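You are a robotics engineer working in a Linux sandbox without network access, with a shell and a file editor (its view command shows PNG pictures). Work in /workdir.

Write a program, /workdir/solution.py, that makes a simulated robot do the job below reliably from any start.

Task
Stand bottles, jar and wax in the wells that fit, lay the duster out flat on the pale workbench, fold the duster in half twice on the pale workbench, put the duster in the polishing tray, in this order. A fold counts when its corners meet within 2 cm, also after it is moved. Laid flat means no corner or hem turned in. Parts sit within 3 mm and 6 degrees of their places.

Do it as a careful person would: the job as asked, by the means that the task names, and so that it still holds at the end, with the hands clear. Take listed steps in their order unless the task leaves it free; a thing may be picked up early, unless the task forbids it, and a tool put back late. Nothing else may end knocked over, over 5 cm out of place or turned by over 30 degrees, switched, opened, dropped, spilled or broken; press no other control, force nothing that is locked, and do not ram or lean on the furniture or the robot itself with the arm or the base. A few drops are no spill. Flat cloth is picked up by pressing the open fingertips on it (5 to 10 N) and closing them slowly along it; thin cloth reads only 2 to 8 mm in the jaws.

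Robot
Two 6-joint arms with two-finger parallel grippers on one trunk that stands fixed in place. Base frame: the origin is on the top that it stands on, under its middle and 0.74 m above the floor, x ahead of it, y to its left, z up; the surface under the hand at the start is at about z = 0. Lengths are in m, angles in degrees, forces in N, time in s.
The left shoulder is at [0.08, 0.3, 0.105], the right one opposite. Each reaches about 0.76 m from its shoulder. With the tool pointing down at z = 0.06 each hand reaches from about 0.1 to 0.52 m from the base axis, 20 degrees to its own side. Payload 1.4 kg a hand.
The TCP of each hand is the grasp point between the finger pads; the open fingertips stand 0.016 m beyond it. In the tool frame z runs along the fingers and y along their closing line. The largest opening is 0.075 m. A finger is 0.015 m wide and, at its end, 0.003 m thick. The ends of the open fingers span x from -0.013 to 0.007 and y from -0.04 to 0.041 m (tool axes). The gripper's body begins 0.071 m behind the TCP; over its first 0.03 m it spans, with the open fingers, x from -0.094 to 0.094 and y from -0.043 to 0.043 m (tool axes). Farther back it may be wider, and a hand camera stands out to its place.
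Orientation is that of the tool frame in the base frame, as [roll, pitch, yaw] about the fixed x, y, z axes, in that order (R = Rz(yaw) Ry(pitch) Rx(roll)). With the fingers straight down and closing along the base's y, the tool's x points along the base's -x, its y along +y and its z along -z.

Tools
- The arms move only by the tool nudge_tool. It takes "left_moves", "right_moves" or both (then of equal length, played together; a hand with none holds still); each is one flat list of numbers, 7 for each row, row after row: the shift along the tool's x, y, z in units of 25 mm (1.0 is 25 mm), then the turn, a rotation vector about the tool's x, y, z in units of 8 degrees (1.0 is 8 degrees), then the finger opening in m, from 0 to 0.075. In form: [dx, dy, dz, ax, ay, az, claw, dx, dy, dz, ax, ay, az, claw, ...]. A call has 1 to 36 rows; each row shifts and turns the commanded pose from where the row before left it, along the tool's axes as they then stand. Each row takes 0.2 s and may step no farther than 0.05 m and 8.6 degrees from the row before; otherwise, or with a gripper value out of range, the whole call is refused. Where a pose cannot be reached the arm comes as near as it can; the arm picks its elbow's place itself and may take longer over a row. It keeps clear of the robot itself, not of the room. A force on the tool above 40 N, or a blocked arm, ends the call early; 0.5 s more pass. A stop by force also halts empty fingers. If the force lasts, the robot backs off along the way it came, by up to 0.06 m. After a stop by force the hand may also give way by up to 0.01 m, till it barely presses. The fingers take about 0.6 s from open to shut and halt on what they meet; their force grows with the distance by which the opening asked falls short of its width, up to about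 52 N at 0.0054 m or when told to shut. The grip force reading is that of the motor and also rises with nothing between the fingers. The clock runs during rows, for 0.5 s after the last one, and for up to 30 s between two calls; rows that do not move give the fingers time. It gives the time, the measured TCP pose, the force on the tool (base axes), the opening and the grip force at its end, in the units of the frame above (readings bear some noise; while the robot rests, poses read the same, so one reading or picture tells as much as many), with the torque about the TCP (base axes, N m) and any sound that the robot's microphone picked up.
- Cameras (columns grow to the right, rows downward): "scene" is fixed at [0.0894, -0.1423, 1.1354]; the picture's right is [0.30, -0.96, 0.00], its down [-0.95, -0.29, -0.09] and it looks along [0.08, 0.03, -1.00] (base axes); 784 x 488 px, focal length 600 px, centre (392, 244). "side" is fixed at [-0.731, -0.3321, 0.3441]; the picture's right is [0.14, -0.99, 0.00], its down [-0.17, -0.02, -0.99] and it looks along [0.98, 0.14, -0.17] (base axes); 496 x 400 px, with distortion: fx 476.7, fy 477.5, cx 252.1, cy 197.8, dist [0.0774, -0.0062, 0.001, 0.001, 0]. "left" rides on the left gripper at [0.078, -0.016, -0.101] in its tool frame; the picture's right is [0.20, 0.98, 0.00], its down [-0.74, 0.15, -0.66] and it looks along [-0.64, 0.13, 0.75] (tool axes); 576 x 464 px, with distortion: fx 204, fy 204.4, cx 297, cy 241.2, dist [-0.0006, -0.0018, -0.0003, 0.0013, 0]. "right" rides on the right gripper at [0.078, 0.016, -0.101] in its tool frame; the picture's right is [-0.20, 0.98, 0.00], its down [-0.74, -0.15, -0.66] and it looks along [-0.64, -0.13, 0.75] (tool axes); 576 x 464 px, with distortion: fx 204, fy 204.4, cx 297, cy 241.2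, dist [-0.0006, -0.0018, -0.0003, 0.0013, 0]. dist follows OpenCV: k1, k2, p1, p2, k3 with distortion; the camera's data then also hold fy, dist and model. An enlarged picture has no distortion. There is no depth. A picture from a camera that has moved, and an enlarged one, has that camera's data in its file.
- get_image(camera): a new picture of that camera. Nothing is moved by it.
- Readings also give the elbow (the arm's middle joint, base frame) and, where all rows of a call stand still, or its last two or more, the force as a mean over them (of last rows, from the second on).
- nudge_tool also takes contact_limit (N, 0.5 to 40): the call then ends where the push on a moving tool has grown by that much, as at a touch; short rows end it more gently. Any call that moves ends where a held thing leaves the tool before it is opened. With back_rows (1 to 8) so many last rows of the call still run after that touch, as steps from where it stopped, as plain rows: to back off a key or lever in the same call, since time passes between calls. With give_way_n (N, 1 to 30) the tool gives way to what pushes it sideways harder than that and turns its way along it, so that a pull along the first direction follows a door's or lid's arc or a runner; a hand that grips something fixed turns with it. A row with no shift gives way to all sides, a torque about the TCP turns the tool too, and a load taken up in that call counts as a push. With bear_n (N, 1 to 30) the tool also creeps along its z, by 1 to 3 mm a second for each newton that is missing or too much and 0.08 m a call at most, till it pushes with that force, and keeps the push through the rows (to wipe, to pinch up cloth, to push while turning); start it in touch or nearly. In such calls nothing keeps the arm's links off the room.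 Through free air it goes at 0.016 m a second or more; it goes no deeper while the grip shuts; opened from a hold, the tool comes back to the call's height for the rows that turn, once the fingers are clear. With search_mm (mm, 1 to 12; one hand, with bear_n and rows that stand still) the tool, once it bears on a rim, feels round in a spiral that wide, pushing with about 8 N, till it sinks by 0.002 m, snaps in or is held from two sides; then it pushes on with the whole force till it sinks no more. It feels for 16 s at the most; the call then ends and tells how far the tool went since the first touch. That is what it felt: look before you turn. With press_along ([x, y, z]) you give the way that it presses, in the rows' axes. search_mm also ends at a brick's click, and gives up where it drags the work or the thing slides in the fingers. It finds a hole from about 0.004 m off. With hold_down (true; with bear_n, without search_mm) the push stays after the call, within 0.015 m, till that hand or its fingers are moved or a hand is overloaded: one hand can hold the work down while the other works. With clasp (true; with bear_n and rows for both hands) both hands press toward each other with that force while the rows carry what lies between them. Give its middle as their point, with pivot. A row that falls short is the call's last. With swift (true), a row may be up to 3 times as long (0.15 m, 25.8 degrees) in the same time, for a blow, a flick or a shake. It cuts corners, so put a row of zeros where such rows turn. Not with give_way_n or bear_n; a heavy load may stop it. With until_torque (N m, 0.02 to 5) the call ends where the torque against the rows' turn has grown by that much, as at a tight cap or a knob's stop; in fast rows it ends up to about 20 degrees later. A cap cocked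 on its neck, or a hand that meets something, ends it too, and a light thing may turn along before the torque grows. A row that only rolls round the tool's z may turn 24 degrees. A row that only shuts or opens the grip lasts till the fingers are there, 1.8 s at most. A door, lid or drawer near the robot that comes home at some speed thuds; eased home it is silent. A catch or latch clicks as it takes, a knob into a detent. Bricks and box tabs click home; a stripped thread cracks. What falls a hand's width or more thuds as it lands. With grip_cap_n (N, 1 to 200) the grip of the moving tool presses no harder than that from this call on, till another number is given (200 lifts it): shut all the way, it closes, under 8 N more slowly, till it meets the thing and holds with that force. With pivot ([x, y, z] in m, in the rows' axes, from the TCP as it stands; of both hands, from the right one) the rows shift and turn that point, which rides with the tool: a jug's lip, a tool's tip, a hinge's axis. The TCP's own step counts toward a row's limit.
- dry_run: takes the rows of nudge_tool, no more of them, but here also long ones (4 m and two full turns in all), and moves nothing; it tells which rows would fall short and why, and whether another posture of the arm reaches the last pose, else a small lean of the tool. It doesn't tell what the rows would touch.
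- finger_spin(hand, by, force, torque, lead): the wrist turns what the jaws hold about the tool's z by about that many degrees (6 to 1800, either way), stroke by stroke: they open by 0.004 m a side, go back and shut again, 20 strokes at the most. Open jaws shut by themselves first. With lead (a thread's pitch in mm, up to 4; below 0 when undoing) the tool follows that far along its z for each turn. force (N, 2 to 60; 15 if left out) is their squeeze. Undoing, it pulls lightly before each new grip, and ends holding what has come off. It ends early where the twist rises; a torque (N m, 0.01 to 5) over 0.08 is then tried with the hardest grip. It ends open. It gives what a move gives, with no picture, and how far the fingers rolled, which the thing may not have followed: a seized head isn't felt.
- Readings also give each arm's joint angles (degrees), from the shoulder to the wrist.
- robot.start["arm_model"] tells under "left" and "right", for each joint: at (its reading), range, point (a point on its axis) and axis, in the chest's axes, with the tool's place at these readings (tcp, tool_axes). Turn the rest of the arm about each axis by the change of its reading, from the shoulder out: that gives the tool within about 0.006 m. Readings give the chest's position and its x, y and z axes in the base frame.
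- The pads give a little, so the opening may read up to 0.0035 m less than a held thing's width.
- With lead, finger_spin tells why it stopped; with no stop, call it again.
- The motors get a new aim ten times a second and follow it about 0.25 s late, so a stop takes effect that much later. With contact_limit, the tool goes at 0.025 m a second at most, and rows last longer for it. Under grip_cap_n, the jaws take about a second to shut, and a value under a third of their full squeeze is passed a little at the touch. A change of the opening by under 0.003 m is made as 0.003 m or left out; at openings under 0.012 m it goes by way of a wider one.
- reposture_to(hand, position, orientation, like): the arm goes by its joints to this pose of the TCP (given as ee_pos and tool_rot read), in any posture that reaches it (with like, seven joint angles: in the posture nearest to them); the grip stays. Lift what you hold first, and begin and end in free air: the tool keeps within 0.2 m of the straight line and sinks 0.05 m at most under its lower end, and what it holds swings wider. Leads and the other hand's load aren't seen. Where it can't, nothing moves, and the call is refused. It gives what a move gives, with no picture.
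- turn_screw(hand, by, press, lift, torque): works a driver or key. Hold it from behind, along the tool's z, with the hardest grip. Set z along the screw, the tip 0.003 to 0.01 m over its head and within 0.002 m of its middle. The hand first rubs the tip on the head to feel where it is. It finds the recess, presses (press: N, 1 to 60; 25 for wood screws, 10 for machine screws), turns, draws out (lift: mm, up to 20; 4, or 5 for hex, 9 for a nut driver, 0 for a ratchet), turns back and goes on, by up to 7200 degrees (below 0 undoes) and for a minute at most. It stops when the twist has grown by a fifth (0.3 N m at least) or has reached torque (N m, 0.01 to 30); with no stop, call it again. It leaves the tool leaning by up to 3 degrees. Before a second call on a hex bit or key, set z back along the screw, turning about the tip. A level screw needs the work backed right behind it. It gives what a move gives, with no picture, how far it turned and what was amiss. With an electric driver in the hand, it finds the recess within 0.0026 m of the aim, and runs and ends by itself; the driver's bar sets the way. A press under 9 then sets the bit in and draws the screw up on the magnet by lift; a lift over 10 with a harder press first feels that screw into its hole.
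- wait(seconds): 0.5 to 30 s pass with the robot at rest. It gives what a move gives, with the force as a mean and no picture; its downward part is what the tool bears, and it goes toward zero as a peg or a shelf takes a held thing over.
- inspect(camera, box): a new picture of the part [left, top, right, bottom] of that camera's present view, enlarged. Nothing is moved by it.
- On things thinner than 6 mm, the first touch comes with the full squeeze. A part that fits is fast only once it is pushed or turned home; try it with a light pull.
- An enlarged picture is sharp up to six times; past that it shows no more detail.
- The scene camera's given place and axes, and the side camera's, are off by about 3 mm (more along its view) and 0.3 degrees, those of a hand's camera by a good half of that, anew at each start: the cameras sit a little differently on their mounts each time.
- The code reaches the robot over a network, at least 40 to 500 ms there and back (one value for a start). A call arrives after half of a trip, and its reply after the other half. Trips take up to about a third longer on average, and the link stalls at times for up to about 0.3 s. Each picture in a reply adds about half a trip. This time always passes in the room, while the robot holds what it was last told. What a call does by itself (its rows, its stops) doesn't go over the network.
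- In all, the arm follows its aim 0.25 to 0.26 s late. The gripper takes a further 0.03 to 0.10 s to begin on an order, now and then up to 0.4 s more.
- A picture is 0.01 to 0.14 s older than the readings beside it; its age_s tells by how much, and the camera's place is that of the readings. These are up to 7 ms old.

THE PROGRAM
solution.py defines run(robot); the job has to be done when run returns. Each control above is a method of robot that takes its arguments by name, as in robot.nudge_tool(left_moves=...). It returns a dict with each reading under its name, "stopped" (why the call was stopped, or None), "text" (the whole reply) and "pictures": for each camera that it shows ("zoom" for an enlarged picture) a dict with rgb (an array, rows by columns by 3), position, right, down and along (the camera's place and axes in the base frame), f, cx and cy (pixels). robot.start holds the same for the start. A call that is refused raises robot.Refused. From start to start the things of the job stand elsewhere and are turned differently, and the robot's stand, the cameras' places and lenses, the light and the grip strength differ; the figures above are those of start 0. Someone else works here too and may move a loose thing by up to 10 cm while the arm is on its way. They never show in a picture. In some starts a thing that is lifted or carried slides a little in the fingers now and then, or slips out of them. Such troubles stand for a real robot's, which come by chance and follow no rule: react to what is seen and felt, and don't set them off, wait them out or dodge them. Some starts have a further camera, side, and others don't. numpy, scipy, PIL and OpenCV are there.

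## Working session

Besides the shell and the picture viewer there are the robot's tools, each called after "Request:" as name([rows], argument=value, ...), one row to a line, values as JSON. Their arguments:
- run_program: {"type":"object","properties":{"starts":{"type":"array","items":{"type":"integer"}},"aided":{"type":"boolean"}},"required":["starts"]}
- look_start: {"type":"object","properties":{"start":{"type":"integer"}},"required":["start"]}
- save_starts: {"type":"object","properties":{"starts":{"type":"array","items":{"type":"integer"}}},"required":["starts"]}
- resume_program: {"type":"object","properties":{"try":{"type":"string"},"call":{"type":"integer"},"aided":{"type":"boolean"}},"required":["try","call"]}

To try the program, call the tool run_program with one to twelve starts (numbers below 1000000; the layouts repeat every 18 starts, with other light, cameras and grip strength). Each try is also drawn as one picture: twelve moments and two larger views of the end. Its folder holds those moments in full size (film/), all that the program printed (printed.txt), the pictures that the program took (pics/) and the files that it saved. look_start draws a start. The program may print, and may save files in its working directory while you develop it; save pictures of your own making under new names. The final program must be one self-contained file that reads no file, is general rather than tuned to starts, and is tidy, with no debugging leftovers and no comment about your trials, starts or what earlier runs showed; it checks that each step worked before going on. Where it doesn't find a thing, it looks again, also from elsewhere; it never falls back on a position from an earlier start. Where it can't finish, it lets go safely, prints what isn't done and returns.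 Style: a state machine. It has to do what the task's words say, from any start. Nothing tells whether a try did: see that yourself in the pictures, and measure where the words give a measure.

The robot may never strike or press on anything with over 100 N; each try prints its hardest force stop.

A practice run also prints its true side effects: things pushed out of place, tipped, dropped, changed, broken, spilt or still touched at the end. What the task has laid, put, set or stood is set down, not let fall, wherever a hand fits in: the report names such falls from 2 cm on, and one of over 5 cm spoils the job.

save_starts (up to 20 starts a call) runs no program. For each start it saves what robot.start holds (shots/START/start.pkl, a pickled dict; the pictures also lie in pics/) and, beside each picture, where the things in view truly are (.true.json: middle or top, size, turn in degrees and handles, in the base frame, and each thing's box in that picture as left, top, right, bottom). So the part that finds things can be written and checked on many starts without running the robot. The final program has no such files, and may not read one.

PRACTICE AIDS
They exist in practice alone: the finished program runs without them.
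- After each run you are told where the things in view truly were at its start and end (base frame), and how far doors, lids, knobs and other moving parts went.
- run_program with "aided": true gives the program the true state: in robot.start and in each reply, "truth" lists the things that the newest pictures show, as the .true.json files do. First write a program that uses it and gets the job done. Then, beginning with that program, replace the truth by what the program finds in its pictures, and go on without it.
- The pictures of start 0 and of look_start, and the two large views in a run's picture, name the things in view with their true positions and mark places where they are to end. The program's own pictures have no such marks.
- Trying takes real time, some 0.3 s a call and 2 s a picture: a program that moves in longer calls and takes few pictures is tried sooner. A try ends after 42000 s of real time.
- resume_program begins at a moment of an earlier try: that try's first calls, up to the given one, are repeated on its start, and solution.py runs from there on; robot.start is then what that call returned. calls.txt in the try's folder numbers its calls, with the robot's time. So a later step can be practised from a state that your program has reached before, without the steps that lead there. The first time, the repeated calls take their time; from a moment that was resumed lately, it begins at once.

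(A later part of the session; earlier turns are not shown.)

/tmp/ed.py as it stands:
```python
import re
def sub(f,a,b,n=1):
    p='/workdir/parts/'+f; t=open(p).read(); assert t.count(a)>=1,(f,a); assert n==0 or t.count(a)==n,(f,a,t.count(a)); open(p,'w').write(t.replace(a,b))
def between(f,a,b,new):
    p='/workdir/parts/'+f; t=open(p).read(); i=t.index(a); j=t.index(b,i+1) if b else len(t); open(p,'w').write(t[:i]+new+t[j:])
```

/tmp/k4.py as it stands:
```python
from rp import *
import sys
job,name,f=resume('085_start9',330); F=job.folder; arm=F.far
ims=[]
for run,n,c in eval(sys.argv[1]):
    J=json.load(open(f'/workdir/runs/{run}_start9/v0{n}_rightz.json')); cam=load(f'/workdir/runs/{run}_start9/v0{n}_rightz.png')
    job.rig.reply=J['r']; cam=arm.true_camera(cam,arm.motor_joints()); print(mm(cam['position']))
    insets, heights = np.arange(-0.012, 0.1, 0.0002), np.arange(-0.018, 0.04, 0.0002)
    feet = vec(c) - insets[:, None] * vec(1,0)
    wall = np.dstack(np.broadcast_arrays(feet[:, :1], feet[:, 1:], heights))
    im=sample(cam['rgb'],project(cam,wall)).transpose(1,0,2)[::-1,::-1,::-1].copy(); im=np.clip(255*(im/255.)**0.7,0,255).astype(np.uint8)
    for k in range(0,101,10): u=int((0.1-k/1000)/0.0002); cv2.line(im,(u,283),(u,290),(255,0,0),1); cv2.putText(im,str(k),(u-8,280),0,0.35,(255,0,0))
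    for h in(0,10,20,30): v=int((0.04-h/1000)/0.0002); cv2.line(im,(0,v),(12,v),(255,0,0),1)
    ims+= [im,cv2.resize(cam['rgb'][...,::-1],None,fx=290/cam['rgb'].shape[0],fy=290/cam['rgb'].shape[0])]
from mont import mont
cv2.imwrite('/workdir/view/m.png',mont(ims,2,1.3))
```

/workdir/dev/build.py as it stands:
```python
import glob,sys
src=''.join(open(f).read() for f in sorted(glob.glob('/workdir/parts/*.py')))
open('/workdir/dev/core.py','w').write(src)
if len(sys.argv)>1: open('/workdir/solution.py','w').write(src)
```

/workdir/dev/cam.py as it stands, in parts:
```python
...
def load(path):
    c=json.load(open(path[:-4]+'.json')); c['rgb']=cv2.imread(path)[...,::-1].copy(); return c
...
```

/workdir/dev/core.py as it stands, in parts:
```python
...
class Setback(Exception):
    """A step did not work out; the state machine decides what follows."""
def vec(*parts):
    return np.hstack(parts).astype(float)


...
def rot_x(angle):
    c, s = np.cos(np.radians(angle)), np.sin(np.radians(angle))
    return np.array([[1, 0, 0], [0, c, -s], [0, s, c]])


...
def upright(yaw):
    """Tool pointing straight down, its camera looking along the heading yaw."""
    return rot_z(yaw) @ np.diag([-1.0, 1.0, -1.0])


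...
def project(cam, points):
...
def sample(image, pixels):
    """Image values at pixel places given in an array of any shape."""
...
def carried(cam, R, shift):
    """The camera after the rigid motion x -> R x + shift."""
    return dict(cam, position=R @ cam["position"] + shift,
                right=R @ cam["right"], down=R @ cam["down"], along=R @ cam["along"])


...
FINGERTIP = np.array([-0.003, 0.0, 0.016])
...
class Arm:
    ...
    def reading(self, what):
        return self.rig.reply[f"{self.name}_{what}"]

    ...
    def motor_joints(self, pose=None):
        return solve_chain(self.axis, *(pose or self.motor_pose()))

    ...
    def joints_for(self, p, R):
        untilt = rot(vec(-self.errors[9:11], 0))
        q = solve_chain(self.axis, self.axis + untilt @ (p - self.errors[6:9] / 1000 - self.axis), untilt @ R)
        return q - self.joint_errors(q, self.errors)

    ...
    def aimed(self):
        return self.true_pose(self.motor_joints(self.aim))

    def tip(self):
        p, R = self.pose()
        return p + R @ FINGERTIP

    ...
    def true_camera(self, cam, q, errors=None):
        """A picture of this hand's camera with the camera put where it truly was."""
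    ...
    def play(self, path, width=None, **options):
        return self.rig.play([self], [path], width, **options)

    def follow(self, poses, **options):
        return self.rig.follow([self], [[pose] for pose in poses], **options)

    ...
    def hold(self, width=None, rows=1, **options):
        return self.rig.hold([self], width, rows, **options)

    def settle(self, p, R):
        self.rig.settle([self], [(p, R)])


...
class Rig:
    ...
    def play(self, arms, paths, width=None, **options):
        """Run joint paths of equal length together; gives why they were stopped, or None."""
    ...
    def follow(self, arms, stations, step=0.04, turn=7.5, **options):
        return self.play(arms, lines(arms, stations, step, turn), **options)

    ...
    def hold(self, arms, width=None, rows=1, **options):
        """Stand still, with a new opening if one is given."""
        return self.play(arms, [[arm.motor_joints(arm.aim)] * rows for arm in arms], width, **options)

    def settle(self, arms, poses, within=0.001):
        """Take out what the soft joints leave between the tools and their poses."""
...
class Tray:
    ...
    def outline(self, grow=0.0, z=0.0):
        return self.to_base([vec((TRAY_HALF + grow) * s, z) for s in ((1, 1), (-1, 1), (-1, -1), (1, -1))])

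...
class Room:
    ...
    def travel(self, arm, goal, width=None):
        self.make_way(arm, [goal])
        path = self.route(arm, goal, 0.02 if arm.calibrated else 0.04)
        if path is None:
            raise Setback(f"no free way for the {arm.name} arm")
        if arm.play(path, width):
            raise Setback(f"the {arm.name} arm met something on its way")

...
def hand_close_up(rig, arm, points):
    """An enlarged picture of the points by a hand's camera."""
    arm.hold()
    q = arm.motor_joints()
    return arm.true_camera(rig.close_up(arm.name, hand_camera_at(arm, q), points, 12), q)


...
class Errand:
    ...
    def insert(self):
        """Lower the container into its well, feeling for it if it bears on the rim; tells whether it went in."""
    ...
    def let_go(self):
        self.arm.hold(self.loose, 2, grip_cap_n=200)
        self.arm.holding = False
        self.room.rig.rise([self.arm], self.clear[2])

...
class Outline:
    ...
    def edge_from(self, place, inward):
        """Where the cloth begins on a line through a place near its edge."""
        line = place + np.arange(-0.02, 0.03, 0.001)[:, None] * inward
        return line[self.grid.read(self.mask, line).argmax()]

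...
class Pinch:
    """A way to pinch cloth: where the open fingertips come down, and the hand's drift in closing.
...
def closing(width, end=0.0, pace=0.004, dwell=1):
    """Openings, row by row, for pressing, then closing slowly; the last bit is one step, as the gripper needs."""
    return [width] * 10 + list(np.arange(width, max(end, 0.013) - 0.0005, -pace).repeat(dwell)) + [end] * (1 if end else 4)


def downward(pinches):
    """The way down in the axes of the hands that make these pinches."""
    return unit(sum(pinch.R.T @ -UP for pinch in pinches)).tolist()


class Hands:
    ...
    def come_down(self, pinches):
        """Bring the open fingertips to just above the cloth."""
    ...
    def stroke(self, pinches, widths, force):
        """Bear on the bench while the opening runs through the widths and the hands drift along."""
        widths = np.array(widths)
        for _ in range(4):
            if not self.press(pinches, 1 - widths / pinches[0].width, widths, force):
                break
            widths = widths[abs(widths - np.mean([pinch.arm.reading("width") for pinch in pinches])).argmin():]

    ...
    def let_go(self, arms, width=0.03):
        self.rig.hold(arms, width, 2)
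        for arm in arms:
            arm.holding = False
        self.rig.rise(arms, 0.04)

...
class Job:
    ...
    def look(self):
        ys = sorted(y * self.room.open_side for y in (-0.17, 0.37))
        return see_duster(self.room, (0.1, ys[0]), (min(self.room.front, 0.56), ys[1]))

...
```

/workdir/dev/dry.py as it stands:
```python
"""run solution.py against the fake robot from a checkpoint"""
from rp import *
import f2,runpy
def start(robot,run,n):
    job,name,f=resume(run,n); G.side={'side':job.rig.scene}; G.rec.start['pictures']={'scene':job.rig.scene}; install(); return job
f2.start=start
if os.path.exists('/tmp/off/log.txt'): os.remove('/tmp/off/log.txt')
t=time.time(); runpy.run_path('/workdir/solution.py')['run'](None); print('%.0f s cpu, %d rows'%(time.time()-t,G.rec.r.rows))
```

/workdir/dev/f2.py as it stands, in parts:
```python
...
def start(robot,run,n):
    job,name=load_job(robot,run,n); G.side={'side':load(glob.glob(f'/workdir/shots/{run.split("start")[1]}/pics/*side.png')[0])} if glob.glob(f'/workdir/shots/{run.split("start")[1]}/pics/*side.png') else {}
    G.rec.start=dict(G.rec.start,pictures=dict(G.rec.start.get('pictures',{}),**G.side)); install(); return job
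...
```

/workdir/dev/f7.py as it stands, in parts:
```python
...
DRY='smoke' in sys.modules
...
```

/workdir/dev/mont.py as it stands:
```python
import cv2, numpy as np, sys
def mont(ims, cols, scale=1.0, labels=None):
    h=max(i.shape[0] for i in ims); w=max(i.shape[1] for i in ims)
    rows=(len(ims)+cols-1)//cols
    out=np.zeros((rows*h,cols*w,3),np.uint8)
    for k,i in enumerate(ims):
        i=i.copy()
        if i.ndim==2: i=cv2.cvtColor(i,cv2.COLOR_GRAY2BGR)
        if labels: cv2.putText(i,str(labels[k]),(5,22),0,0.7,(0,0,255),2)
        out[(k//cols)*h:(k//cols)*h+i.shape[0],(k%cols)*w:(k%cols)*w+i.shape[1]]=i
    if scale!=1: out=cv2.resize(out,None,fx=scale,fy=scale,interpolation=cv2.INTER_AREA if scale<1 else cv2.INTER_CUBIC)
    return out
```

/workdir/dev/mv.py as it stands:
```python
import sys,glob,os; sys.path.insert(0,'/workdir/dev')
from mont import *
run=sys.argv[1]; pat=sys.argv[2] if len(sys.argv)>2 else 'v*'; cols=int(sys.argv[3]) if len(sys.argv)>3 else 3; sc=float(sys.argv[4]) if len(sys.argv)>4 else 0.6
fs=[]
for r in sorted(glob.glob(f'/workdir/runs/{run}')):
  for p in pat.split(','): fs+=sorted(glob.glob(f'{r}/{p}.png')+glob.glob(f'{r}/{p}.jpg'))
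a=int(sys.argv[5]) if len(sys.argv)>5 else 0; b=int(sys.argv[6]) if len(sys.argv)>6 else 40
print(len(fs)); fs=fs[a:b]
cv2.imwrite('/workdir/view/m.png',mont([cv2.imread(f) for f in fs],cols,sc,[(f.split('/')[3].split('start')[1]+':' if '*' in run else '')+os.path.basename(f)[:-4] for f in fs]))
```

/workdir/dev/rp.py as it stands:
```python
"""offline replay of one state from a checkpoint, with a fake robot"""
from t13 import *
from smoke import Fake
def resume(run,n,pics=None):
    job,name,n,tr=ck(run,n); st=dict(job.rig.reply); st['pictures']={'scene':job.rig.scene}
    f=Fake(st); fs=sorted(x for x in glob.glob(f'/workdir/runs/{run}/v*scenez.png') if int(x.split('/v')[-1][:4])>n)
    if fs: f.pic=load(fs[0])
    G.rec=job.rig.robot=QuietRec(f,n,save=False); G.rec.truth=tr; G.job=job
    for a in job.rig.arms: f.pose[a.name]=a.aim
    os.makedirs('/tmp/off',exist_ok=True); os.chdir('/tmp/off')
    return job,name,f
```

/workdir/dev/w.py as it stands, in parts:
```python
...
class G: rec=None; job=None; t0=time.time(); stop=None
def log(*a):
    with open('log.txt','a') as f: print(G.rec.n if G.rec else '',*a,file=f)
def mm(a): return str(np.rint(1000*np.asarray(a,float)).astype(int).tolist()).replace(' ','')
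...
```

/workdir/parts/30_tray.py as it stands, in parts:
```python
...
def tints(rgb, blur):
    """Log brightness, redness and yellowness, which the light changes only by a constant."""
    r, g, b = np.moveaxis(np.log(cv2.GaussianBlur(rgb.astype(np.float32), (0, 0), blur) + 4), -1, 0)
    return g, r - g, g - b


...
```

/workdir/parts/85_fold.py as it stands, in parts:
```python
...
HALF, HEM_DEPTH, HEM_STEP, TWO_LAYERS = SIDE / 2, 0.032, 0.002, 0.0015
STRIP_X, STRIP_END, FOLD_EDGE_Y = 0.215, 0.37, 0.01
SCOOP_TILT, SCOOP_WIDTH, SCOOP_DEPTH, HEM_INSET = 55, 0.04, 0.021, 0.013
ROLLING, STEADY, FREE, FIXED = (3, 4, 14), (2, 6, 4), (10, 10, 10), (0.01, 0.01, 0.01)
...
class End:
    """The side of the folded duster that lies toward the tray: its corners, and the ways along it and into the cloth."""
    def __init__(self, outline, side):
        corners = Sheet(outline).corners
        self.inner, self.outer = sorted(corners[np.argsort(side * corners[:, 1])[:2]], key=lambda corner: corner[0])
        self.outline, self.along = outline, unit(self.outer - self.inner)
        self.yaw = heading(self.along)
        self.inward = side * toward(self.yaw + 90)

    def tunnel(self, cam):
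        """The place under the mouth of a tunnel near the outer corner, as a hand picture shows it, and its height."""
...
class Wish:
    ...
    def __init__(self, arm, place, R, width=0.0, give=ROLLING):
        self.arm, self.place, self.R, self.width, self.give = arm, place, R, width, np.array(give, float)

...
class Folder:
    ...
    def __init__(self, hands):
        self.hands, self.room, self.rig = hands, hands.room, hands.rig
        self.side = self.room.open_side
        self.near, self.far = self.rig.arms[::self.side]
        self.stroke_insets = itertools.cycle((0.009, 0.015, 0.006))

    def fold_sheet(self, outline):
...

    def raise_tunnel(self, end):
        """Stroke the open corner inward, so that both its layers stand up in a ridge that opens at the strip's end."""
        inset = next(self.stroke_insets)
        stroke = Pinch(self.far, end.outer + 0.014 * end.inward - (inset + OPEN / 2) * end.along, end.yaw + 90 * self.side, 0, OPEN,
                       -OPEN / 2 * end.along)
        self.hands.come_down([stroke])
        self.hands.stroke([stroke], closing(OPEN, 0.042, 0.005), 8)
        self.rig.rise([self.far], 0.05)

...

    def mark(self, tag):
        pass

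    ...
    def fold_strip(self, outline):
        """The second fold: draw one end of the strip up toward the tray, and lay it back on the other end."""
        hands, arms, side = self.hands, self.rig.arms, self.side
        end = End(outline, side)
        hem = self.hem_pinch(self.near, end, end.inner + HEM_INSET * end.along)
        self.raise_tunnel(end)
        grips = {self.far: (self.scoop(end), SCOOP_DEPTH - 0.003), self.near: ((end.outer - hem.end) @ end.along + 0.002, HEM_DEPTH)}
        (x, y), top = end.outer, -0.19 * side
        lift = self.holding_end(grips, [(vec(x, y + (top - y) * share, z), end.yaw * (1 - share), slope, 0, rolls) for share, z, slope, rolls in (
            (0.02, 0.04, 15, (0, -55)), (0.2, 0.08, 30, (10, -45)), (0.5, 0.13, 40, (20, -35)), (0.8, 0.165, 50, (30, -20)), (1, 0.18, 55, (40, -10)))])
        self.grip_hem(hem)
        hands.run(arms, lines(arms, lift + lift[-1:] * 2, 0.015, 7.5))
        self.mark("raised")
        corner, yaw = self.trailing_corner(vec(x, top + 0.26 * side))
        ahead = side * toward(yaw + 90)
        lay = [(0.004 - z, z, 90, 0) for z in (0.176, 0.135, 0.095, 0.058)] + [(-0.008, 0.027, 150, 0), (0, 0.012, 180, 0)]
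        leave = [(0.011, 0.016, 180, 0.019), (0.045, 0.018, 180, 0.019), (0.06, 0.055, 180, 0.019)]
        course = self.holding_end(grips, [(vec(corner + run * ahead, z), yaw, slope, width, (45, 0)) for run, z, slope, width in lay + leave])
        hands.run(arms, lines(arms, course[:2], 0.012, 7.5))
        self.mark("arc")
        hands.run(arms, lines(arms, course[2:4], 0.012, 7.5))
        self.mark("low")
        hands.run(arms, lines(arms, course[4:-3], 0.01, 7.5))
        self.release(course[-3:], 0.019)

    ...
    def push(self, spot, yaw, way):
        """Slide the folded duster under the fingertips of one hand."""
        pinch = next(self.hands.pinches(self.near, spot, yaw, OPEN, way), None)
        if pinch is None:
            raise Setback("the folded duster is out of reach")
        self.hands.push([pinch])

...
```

View /workdir/view/m.png

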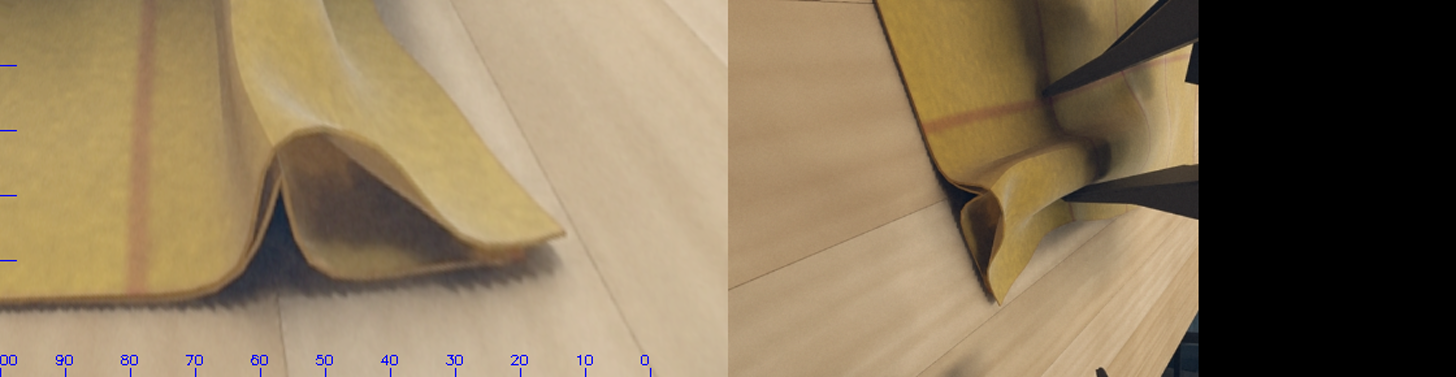

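```bash
cd /workdir; cat > /tmp/e.py <<'E'
from ed import *
f='85_fold.py'
sub(f,"SCOOP_TILT, SCOOP_WIDTH, SCOOP_DEPTH, HEM_INSET = 55, 0.04, 0.021, 0.013","SCOOP_TILT, SCOOP_WIDTH, SCOOP_DEPTH, HEM_INSET = 60, 0.032, 0.021, 0.013\nRIDGE_DEPTH, RIDGE_LEAN = 0.074, 40")
sub(f,"        self.stroke_insets = itertools.cycle((0.009, 0.015, 0.006))\n","        self.ridges = itertools.cycle(((-0.006, 0.058, 0.036, 0.003), (0.012, 0.075, 0.057, 0), (0.004, 0.056, 0.04, 0)))\n")
between(f,"    def raise_tunnel(self, end):","    def mark(self, tag):",'''    def raise_ridge(self, end):
        """Stroke the open edge inward so that both layers stand up in a ridge, and hold that, leaning away from the end.

        Gives the hand's pinches, from upright to leaning, and the share by which they are closed.
        """
        arm, (inset, width, narrow, step) = self.near, next(self.ridges)
        spot = end.outline.edge_from(end.outer + RIDGE_DEPTH * end.inward, -end.along) - (inset + width / 2) * end.along
        pinches = [Pinch(arm, spot, end.yaw - 90 * self.side, lean, width, -width / 2 * end.along, step) for lean in range(0, RIDGE_LEAN + 1, 5)]
        self.hands.come_down(pinches[:1])
        self.hands.stroke(pinches[:1], closing(width, narrow, 0.0031, 2), 8)
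        self.lean_over(pinches, 1 - narrow / width)
        return pinches, 1 - narrow / width

    def lean_over(self, pinches, closed):
        """Keep bearing on the cloth while the hand rocks through these pinches."""
        arm = pinches[0].arm
        p, R = arm.aimed()
        heights = (p + R @ FINGERTIP)[2] + 0.004 * (np.sin(np.radians([pinch.lean for pinch in pinches])) - np.sin(np.radians(pinches[0].lean)))
        path = [arm.joints_for(*pinch.pose(z, closed)) for pinch, z in zip(pinches, heights)]
        arm.play(path + path[-1:] * 2, bear_n=6, press_along=downward(pinches), hold_down=True)
        arm.holding = True

    def smooth_ridge(self, pinches, closed):
        """Stroke the ridge flat again."""
        pinch = pinches[0]
        self.lean_over(pinches[::-1], closed)
        self.hands.stroke([pinch], list(np.arange(pinch.arm.width, pinch.width, 0.004)) + [pinch.width] * 2, 6)
        self.hands.let_go([pinch.arm], pinch.width)

    def spatula(self, end, place, depth, z, width=SCOOP_WIDTH):
        """The tilted pose whose lower fingertip lies at a height, so deep in the strip from a place on its end."""
        R = upright(end.yaw) @ rot_x(-SCOOP_TILT * self.side)
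        return vec(place + depth * end.inward, z) + np.sign(R[2, 1]) * R[:, 1] * width / 2 - R @ FINGERTIP, R

    def find_mouth(self, end):
        arm = self.far
        self.room.travel(arm, arm.joints_for(*self.spatula(end, end.outer + 0.01 * end.along, -0.035, 0.035)), SCOOP_WIDTH)
        return end.tunnel(hand_close_up(self.rig, arm, [vec(end.outer - inset * end.along, z) for inset in (-0.012, 0.1) for z in (-0.018, 0.034)]))

    def scoop(self, end):
        """Slip a finger under the ridge and take both layers; gives how far from the corner that is."""
        arm, (pinches, closed) = self.far, self.raise_ridge(end)
        mouth, height = self.find_mouth(end)
        pose = functools.partial(self.spatula, end, mouth)
        if height < 0.006:
            arm.follow([self.spatula(end, end.outer, -0.12, 0.06)])
            self.smooth_ridge(pinches, closed)
            raise Setback("the corner's two layers did not stand up")
        arm.follow([pose(-0.02, 0.012), pose(-0.014, 0.003)], step=0.012)
        arm.settle(*pose(-0.014, 0.003))
        arm.follow([pose(SCOOP_DEPTH, 0.003)], step=0.006)
        self.mark("in")
        self.near.follow([pinches[-1].pose(z, closed) for z in (0.03, 0.08)], step=0.015)
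        self.near.holding = False
        self.mark("in")
        widths = vec(np.arange(SCOOP_WIDTH - 0.005, 0.0125, -0.005), 0, 0, 0)
        arm.play([arm.joints_for(*pose(SCOOP_DEPTH, 0.003 + 0.25 * (SCOOP_WIDTH - w), w)) for w in widths], widths)
        arm.hold(rows=2, grip_cap_n=40)
        arm.follow([pose(SCOOP_DEPTH, 0.03, 0)], step=0.01, grip_cap_n=200)
        self.mark("shut")
        arm.holding = arm.reading("width") > TWO_LAYERS
        if not arm.holding:
            arm.follow([pose(SCOOP_DEPTH, 0.008, 0)])
            arm.follow([pose(-0.02, 0.008, 0.02)], step=0.008, width=0.02)
            raise Setback("the fingers did not get both layers")
        return (end.outer - mouth) @ end.along - 0.005

''')
sub(f,"        self.raise_tunnel(end)\n","")
E
dev/py /tmp/e.py; python3 dev/build.py; cat > solution.py <<'E'
import sys; sys.path.insert(0,'/workdir/dev')
import f2,os
from f7 import *
def run(robot):
    job=f2.start(robot,'085_start9',330); job.folder.__init__(job.hands); F=job.folder
    o=job.look(); F.push(o.middle,-90*F.side,vec(STRIP_END,0)-End(o,F.side).outer)
    if DRY: G.rec.r.pic=carried(G.rec.r.pic,np.eye(3),vec(-0.005,0.153,0)); End.tunnel=lambda e,cam:(e.outer-0.03*e.along,0.012); core.hand_picture=lambda rig,arm: G.rec.r.pic
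    o=job.look(); end=End(o,F.side)
    F.ridges=iter([(0.012,0.075,0.057,0),(0.004,0.056,0.04,0),(-0.006,0.058,0.036,0.003),(0.012,0.075,0.057,0)])
    for k in range(2):
        P,c=F.raise_ridge(end); log('held',mm(F.near.tip())); F.find_mouth(end); F.far.follow([F.spatula(end,end.outer,-0.12,0.06)]); F.smooth_ridge(P,c)
        o=job.look(); end=End(o,F.side)
    try: F.fold_strip(o)
    except Setback as e: log('XX',e); job.let_go(); F.fold_strip(job.look())
    job.look()
E
dev/py dev/dry.py 2>&1 | tail -5; cut -c1-150 /tmp/off/log.txt | head -30
```

```text
9 s cpu, 640 rows
333 see [[374,205,1],[373,-152,1],[374,-155,4],[374,199,6]] 0.51 top 0.006 share 0.50 [353,176,356,176] stray 5 whole 1 [357, 360, 7, 4, 351, 354]
333 push [('[291,25]', '[-9,152]', -90, 0)]
341 see [[374,205,1],[373,-152,1],[374,-155,4],[374,199,6]] 0.51 top 0.006 share 0.50 [353,176,356,176] stray 3 whole 0 [357, 360, 7, 4, 351, 354]
346 held [314,75,10]
358 see [[374,205,1],[373,-152,1],[374,-155,4],[374,199,6]] 0.51 top 0.006 share 0.50 [353,176,356,176] stray 3 whole 0 [357, 360, 7, 4, 351, 354]
363 held [333,75,10]
375 see [[374,205,1],[373,-152,1],[374,-155,4],[374,199,6]] 0.51 top 0.006 share 0.50 [353,176,356,176] stray 3 whole 0 [357, 360, 7, 4, 351, 354]
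387     in [0.036, 0.032] [343,30,17] [[374,205,1],[373,-152,1],[374,-155,4],[374,199,6]]
390     in [0.036, 0.032] [343,30,17] [[374,205,1],[373,-152,1],[374,-155,4],[374,199,6]]
395     shut [0.036, 0.0019] [343,22,30] [[374,205,1],[373,-152,1],[374,-155,4],[374,199,6]]
403   hem [0.0019, 0.0019] ['[210,33,23]', '[343,22,20]'] [[374,205,1],[373,-152,1],[374,-155,4],[374,199,6]] [357, 360, 7, 4, 351, 354]
405   raised [0.0019, 0.0019] ['[208,-172,154]', '[348,-180,165]'] [[374,205,1],[373,-152,1],[374,-155,4],[374,199,6]] [357, 360, 7, 4, 351, 354]
406   trailing [373,70] 0.0 expected [373,70] [[374,205,1],[373,-152,1],[374,-155,4],[374,199,6]]
408   arc [0.0019, 0.0019] ['[208,-61,103]', '[348,-61,117]'] [[374,205,1],[373,-152,1],[374,-155,4],[374,199,6]] [357, 360, 7, 4, 351, 354]
410   low [0.0019, 0.0019] ['[208,16,26]', '[348,16,40]'] [[374,205,1],[373,-152,1],[374,-155,4],[374,199,6]] [357, 360, 7, 4, 351, 354]
412   laid [0.0019, 0.0019] ['[208,38,12]', '[348,52,12]'] [[374,205,1],[373,-152,1],[374,-155,4],[374,199,6]] [357, 360, 7, 4, 351, 354]
414   released [np.float64(0.019), np.float64(0.019)] ['[208,98,55]', '[348,112,55]'] [[374,205,1],[373,-152,1],[374,-155,4],[374,199,6]] [357, 360, 7
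418 see [[374,205,1],[373,-152,1],[374,-155,4],[374,199,6]] 0.51 top 0.006 share 0.50 [353,176,356,176] stray 3 whole 1 [357, 360, 7, 4, 351, 354]
```

Request:
resume_program(try="085_start9", call=330, aided=true)

```text
start 9: the program ran to its end; ended at 850 s after 118 calls; force stops 0; side effects: none; picture: runs/111_start9/film.png
truly, at the start (base frame, m): polishing tray middle [0.243, -0.012, 0.014], turned 29.0 degrees; shellac bottle middle [0.284, 0.028, 0.054], turned 29.0 degrees; oil bottle middle [0.244, -0.119, 0.046], turned 29.0 degrees; pumice jar middle [0.323, -0.065, 0.034], turned 29.0 degrees; wax stick middle [0.201, -0.029, 0.044], turned 29.0 degrees; duster middle [0.294, 0.571, 0.017], its own corners [[0.241, 0.458, 0.001], [0.215, 0.587, 0.001], [0.411, 0.645, 0.001], [0.406, 0.59, 0.001]], 27% lying open; pale workbench top [0.16, 0.345, 0.0], turned -90.0 degrees; polishing tray top [0.26, -0.043, 0.006], turned 29.0 degrees
truly, at the end (base frame, m): polishing tray middle [0.279, -0.295, 0.014], turned 90.0 degrees; shellac bottle middle [0.162, -0.38, 0.054], turned 61.0 degrees; oil bottle middle [0.162, -0.325, 0.046], turned 78.0 degrees; pumice jar middle [0.162, -0.265, 0.034], turned 86.0 degrees; wax stick middle [0.162, -0.205, 0.044], turned 97.0 degrees; duster middle [0.298, -0.009, 0.005], its own corners [[0.372, 0.085, 0.001], [0.374, 0.065, 0.019], [0.368, 0.094, 0.004], [0.373, 0.077, 0.002]], 26% lying open; pale workbench top [0.16, 0.345, 0.0], turned -90.0 degrees; polishing tray top [0.315, -0.295, 0.006], turned 90.0 degrees; yellow plug middle [0.385, 0.753, 0.007], turned 90.0 degrees; yellow plug middle [0.385, 0.807, 0.007], turned 90.0 degrees
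```

```bash
cd /workdir; cut -c1-200 runs/111_start9/log.txt; python3 dev/mv.py 111_start9 'v*right*,v*side*,o*' 6 0.5
```

```text
333 see [[374,205,1],[373,-152,1],[374,-155,4],[374,199,6]] 0.51 top 0.006 share 0.50 [177,354,175,354] stray 3 whole 1 [357, 360, 7, 4, 351, 354]
333 push [('[291,25]', '[-9,152]', -90, 0)]
341 see [[371,348,1],[368,-5,1],[369,-7,5],[371,343,6]] 0.53 top 0.006 share 0.49 [176,351,176,351] stray 4 whole 1 [353, 355, 7, 4, 348, 350]
350 held [317,66,7]
353   tunnel [325,-11] h 12 outer [375,-5] [[372,346,1],[364,-6,1],[366,-8,2],[372,340,5]]
361 see [[372,345,1],[368,-8,1],[368,-10,7],[372,339,6]] 0.52 top 0.007 share 0.49 [174,350,176,353] stray 3 whole 1 [353, 355, 7, 6, 347, 349]
367 held [336,61,7]
370   tunnel [322,-14] h 0 outer [371,-8] [[372,344,1],[371,-8,1],[373,-8,8],[373,338,5]]
378 see [[373,343,1],[369,-12,1],[370,-13,7],[373,337,5]] 0.5 top 0.008 share 0.49 [173,353,176,353] stray 4 whole 1 [355, 356, 7, 6, 349, 350]
390   tunnel [316,-14] h 1 outer [372,-11] [[373,343,1],[376,-7,1],[378,-9,8],[373,337,6]]
395 XX the corner's two layers did not stand up
400 see [[373,343,1],[376,-10,1],[376,-13,4],[373,337,6]] 0.49 top 0.007 share 0.49 [353,173,351,175] stray 3 whole 1 [353, 356, 7, 4, 347, 350]
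409   tunnel [339,-18] h 11 outer [378,-11] [[374,338,1],[371,-11,1],[373,-15,2],[374,332,5]]
414     in [0.056, 0.032] [339,11,15] [[374,338,1],[366,0,1],[372,-4,2],[374,332,5]]
417     in [0.056, 0.032] [339,11,15] [[374,338,1],[366,1,1],[372,-4,2],[374,332,5]]
422     shut [0.056, 0.0019] [340,3,26] [[373,338,1],[348,-7,1],[375,0,34],[374,331,5]]
433   hem [0.0016, 0.0019] ['[218,17,9]', '[340,3,19]'] [[366,334,1],[353,-10,1],[374,1,30],[367,326,6]] [344, 334, 9, 37, 336, 325]
435   raised [0.0013, 0.0019] ['[218,-170,148]', '[344,-178,165]'] [[374,78,1],[357,-203,155],[378,-180,175],[375,69,5]] [320, 311, 9, 37, 311, 301]
436   trailing [377,78] 3.2 expected [378,70] [[374,78,1],[357,-203,155],[378,-181,175],[375,69,5]]
438   arc [0.0013, 0.0019] ['[224,-63,98]', '[349,-56,117]'] [[374,78,1],[375,-72,111],[379,-46,133],[375,70,5]] [186, 181, 8, 34, 177, 172]
440   low [0.0013, 0.0019] ['[221,16,23]', '[343,21,41]'] [[374,78,1],[374,12,38],[377,30,51],[375,70,5]] [75, 69, 8, 22, 66, 60]
442   laid [0.0013, 0.0019] ['[219,37,8]', '[341,55,15]'] [[372,85,1],[369,61,19],[375,66,27],[373,77,2]] [30, 32, 8, 11, 23, 27]
444   released [0.0186, 0.0195] ['[215,97,51]', '[338,118,54]'] [[372,85,1],[374,65,19],[368,94,4],[373,77,2]] [26, 10, 8, 33, 20, 17]
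448 see [[372,85,1],[374,65,19],[368,94,4],[373,77,2]] 0.26 top 0.023 share 0.25 [166,176,186,176] stray 5 whole 1 [26, 10, 8, 33, 20, 17]
20
```

View /workdir/view/m.png

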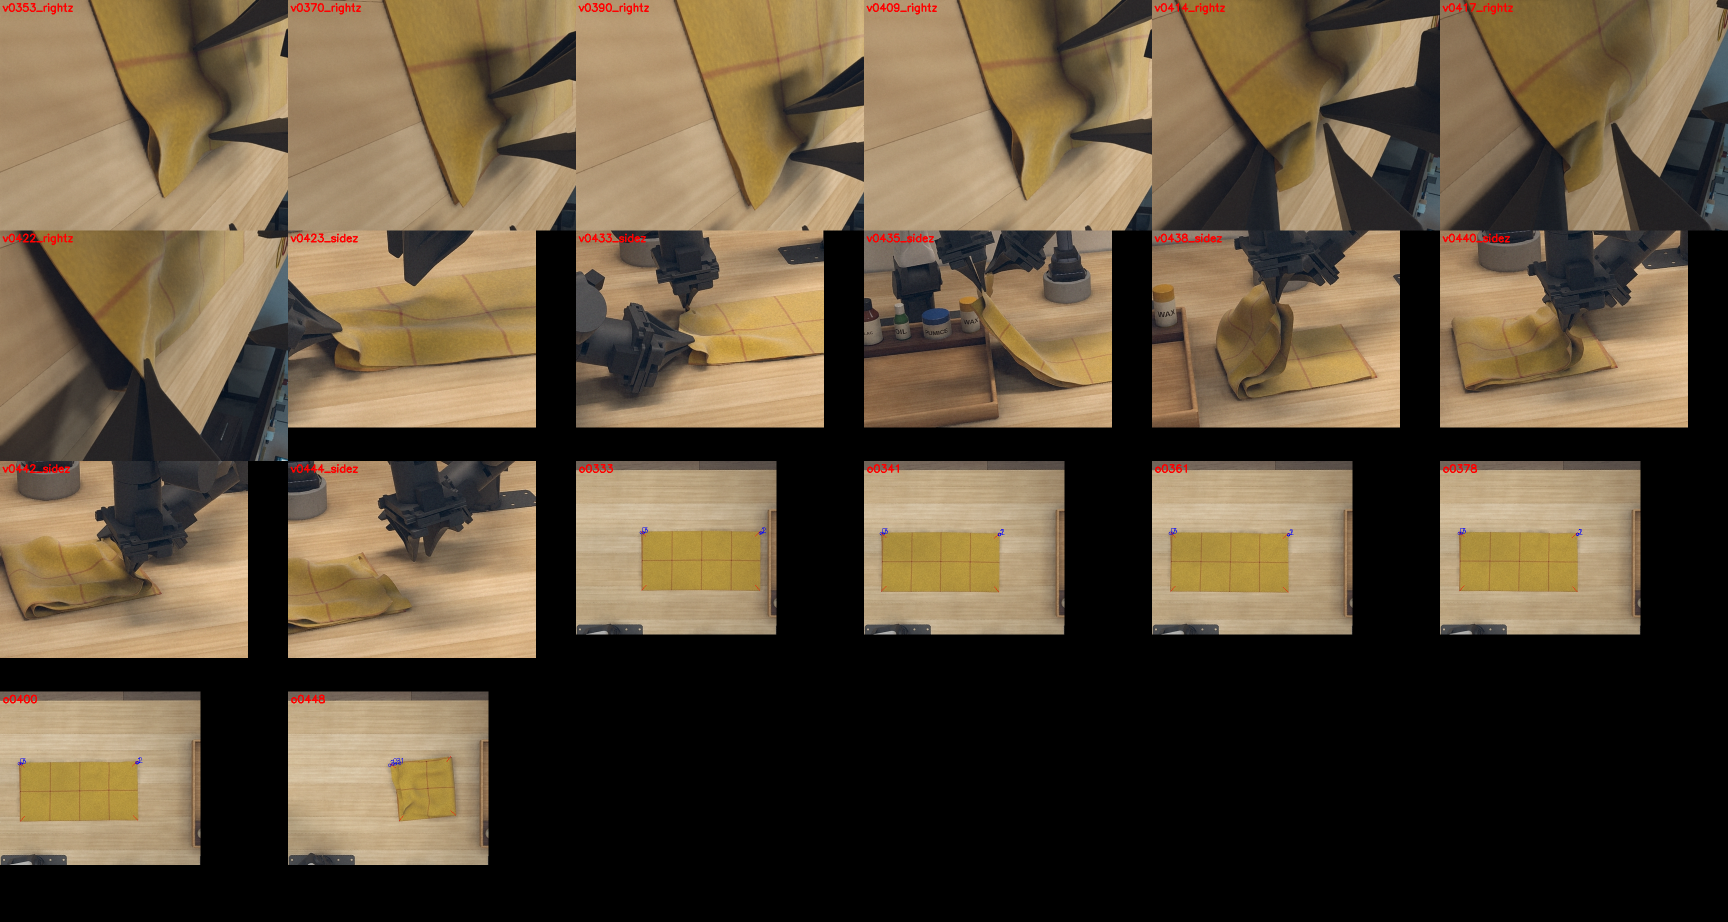

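```bash
cd /workdir; dev/py /tmp/k4.py "[(111,353,(0.375,-0.005)),(111,409,(0.378,-0.011))]"; cp view/m.png view/a.png; python3 dev/mv.py 111_start9 'v0423*,v0433*,v0440*,v0442*,v0444*,v0448*' 3 1.0
```

```text
[300,-126,121]
[306,-136,118]
6
```

View /workdir/view/a.png

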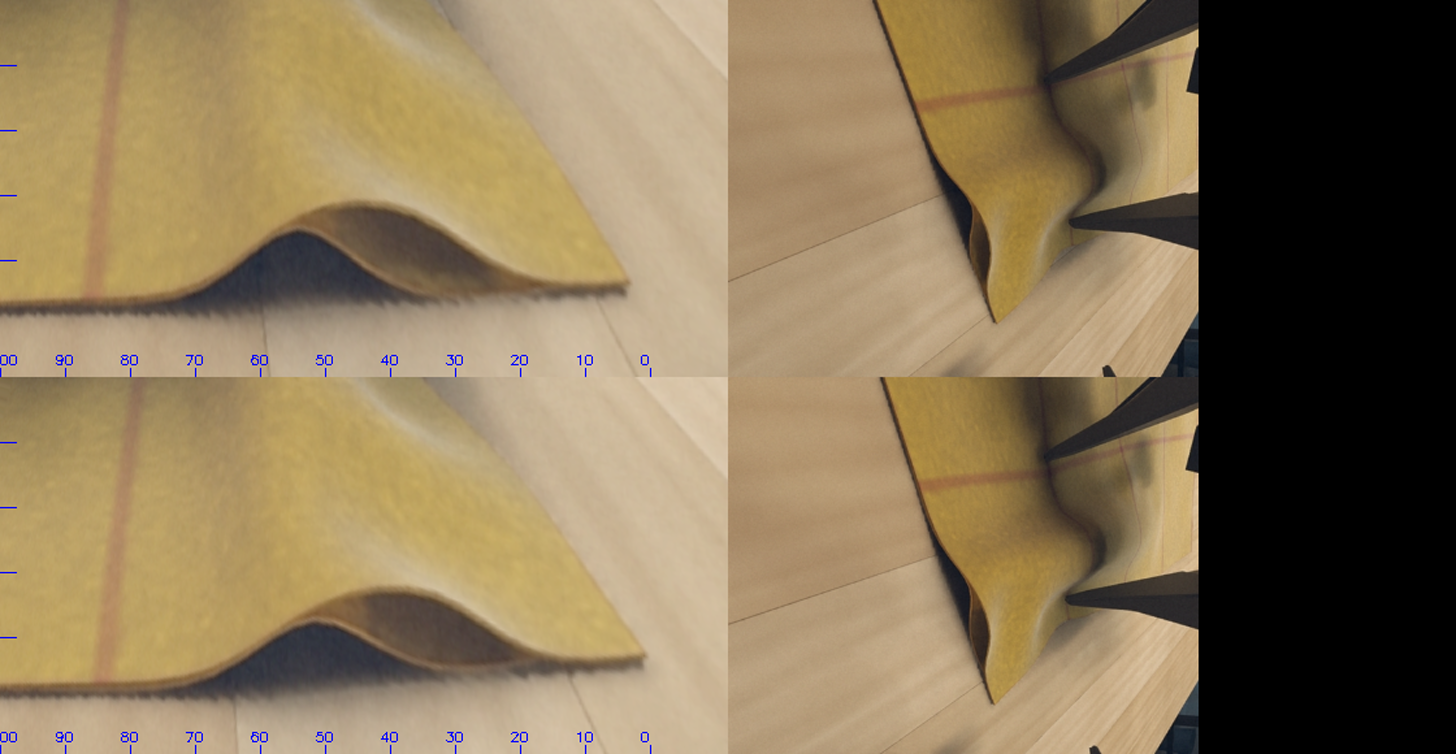

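View /workdir/view/m.png

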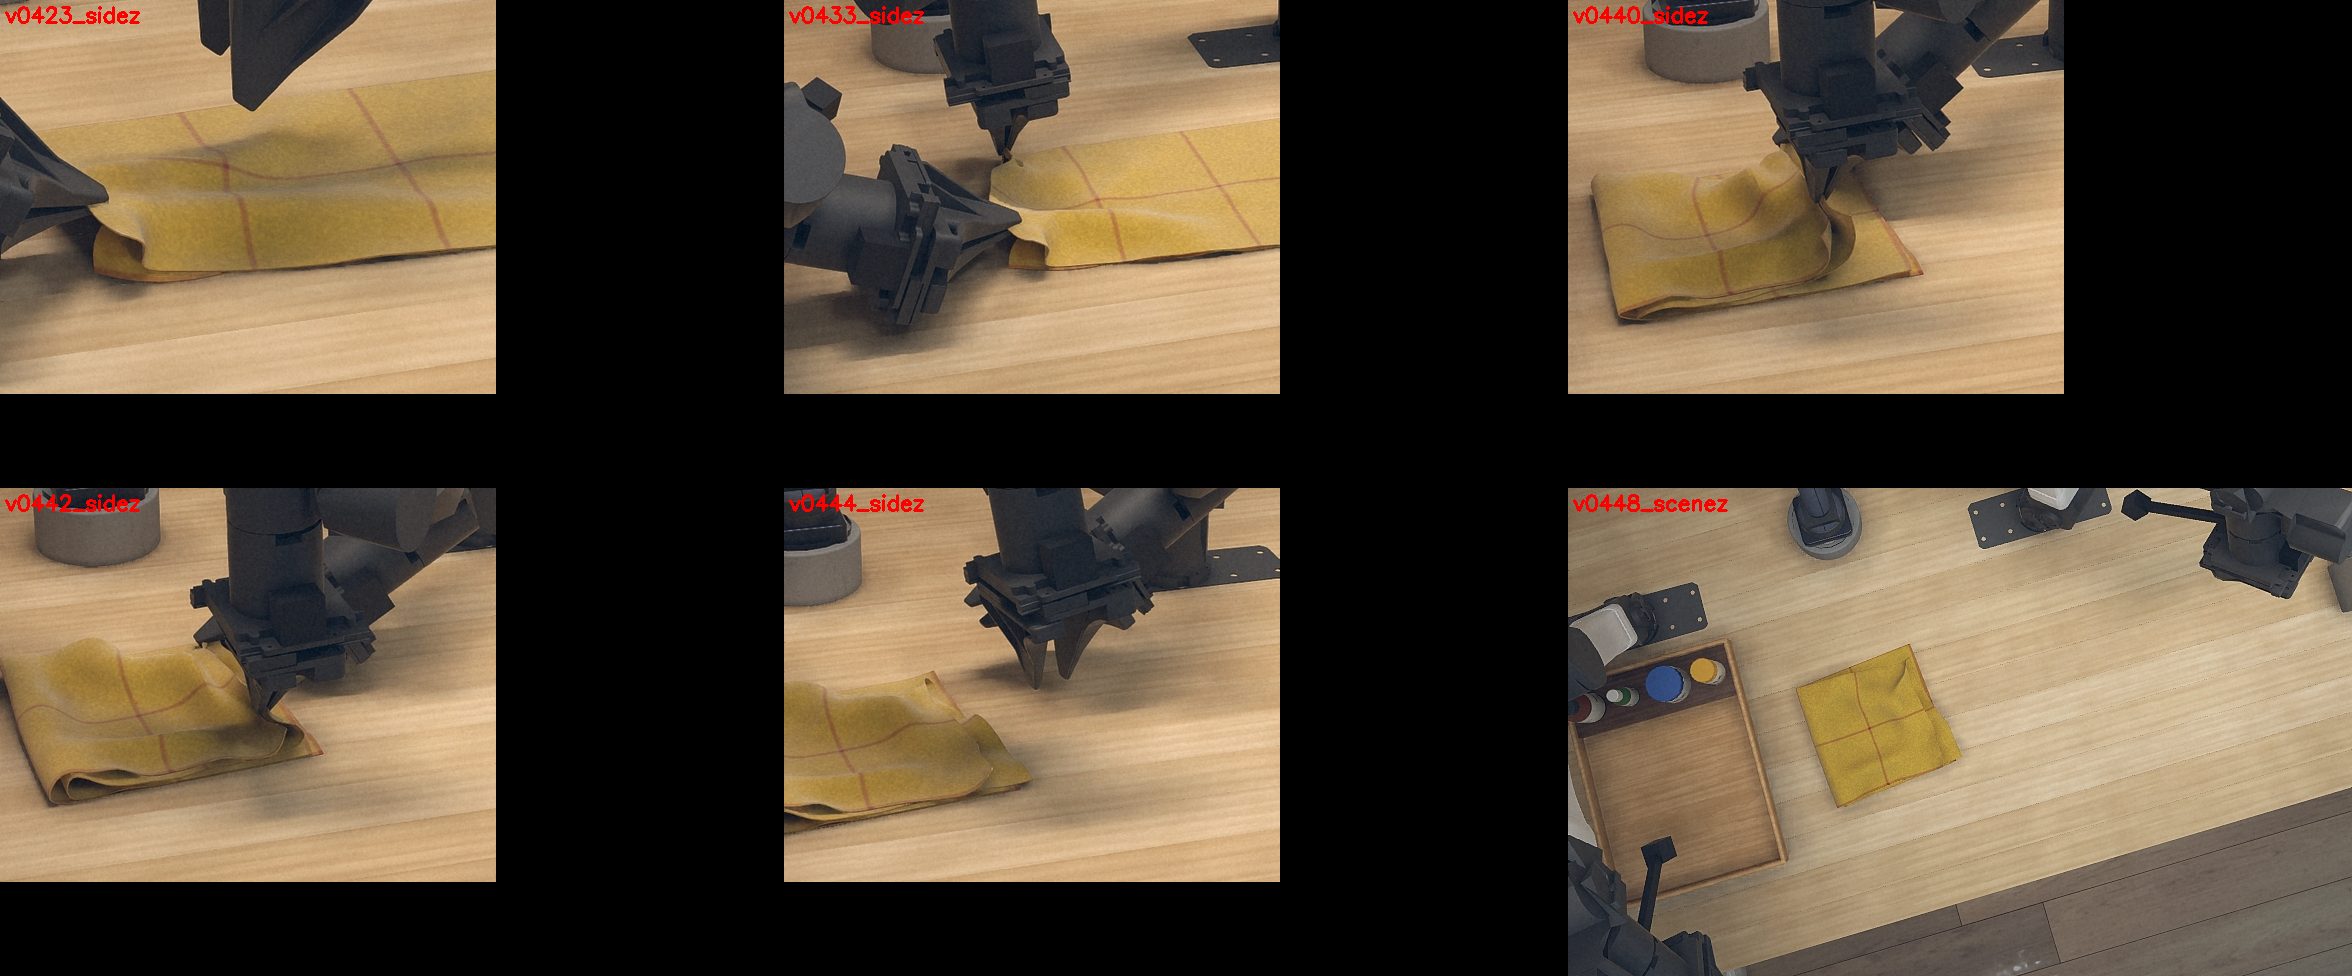

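```bash
cd /workdir; grep -n "def tints" -A12 parts/30_tray.py; cat > /tmp/k5.py <<'E'
from rp import *
import sys
job,name,f=resume('085_start9',330); F=job.folder; arm=F.far
ims=[]
for run,n,c in [(111,353,(0.375,-0.005)),(111,409,(0.378,-0.011)),(110,352,(0.373,-0.004)),(108,353,(0.37,-0.003)),(106,392,(0.367,-0.086)),(107,357,(0.367,-0.004))]:
    J=json.load(open(f'/workdir/runs/{run}_start9/v0{n}_rightz.json')); cam=load(f'/workdir/runs/{run}_start9/v0{n}_rightz.png')
    job.rig.reply=J['r']; cam=arm.true_camera(cam,arm.motor_joints())
    insets, heights = np.arange(-0.012, 0.1, 0.0005), np.arange(-0.018, 0.034, 0.0005)
    feet = vec(c) - insets[:, None] * vec(1,0)
    wall = np.dstack(np.broadcast_arrays(feet[:, :1], feet[:, 1:], heights))
    rgb=sample(cam['rgb'],project(cam,wall)); T=tints(rgb,1.0); y=T[2]
    print(np.median(y[:, :8]).round(2),np.median(y[insets > 0.06, -30:]).round(2))
    f=lambda a:a.transpose(1,0,*range(2,a.ndim))[::-1,::-1].copy()
    ims+=[f(rgb)[...,::-1].copy(),cv2.applyColorMap(f(np.clip((y+0.3)*200,0,255).astype(np.uint8)),cv2.COLORMAP_JET)]
from mont import mont
cv2.imwrite('/workdir/view/m.png',mont(ims,4,1.5))
E
dev/py /tmp/k5.py
```

```text
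62:def tints(rgb, blur):
63-    """Log brightness, redness and yellowness, which the light changes only by a constant."""
64-    r, g, b = np.moveaxis(np.log(cv2.GaussianBlur(rgb.astype(np.float32), (0, 0), blur) + 4), -1, 0)
65-    return g, r - g, g - b
66-
67-
68-def edge_layers(rgb, blur):
69-    """The two images in which the tray's edges are sought: brightness and warmth."""
70-    light, red, yellow = tints(rgb, blur)
71-    return np.dstack([np.exp(light) / 100, 3 * red + 1.5 * yellow])
72-
73-
74-class Edges:
0.24 0.6
0.24 0.59
0.24 0.59
0.24 0.69
0.24 0.71
0.23 0.6
```

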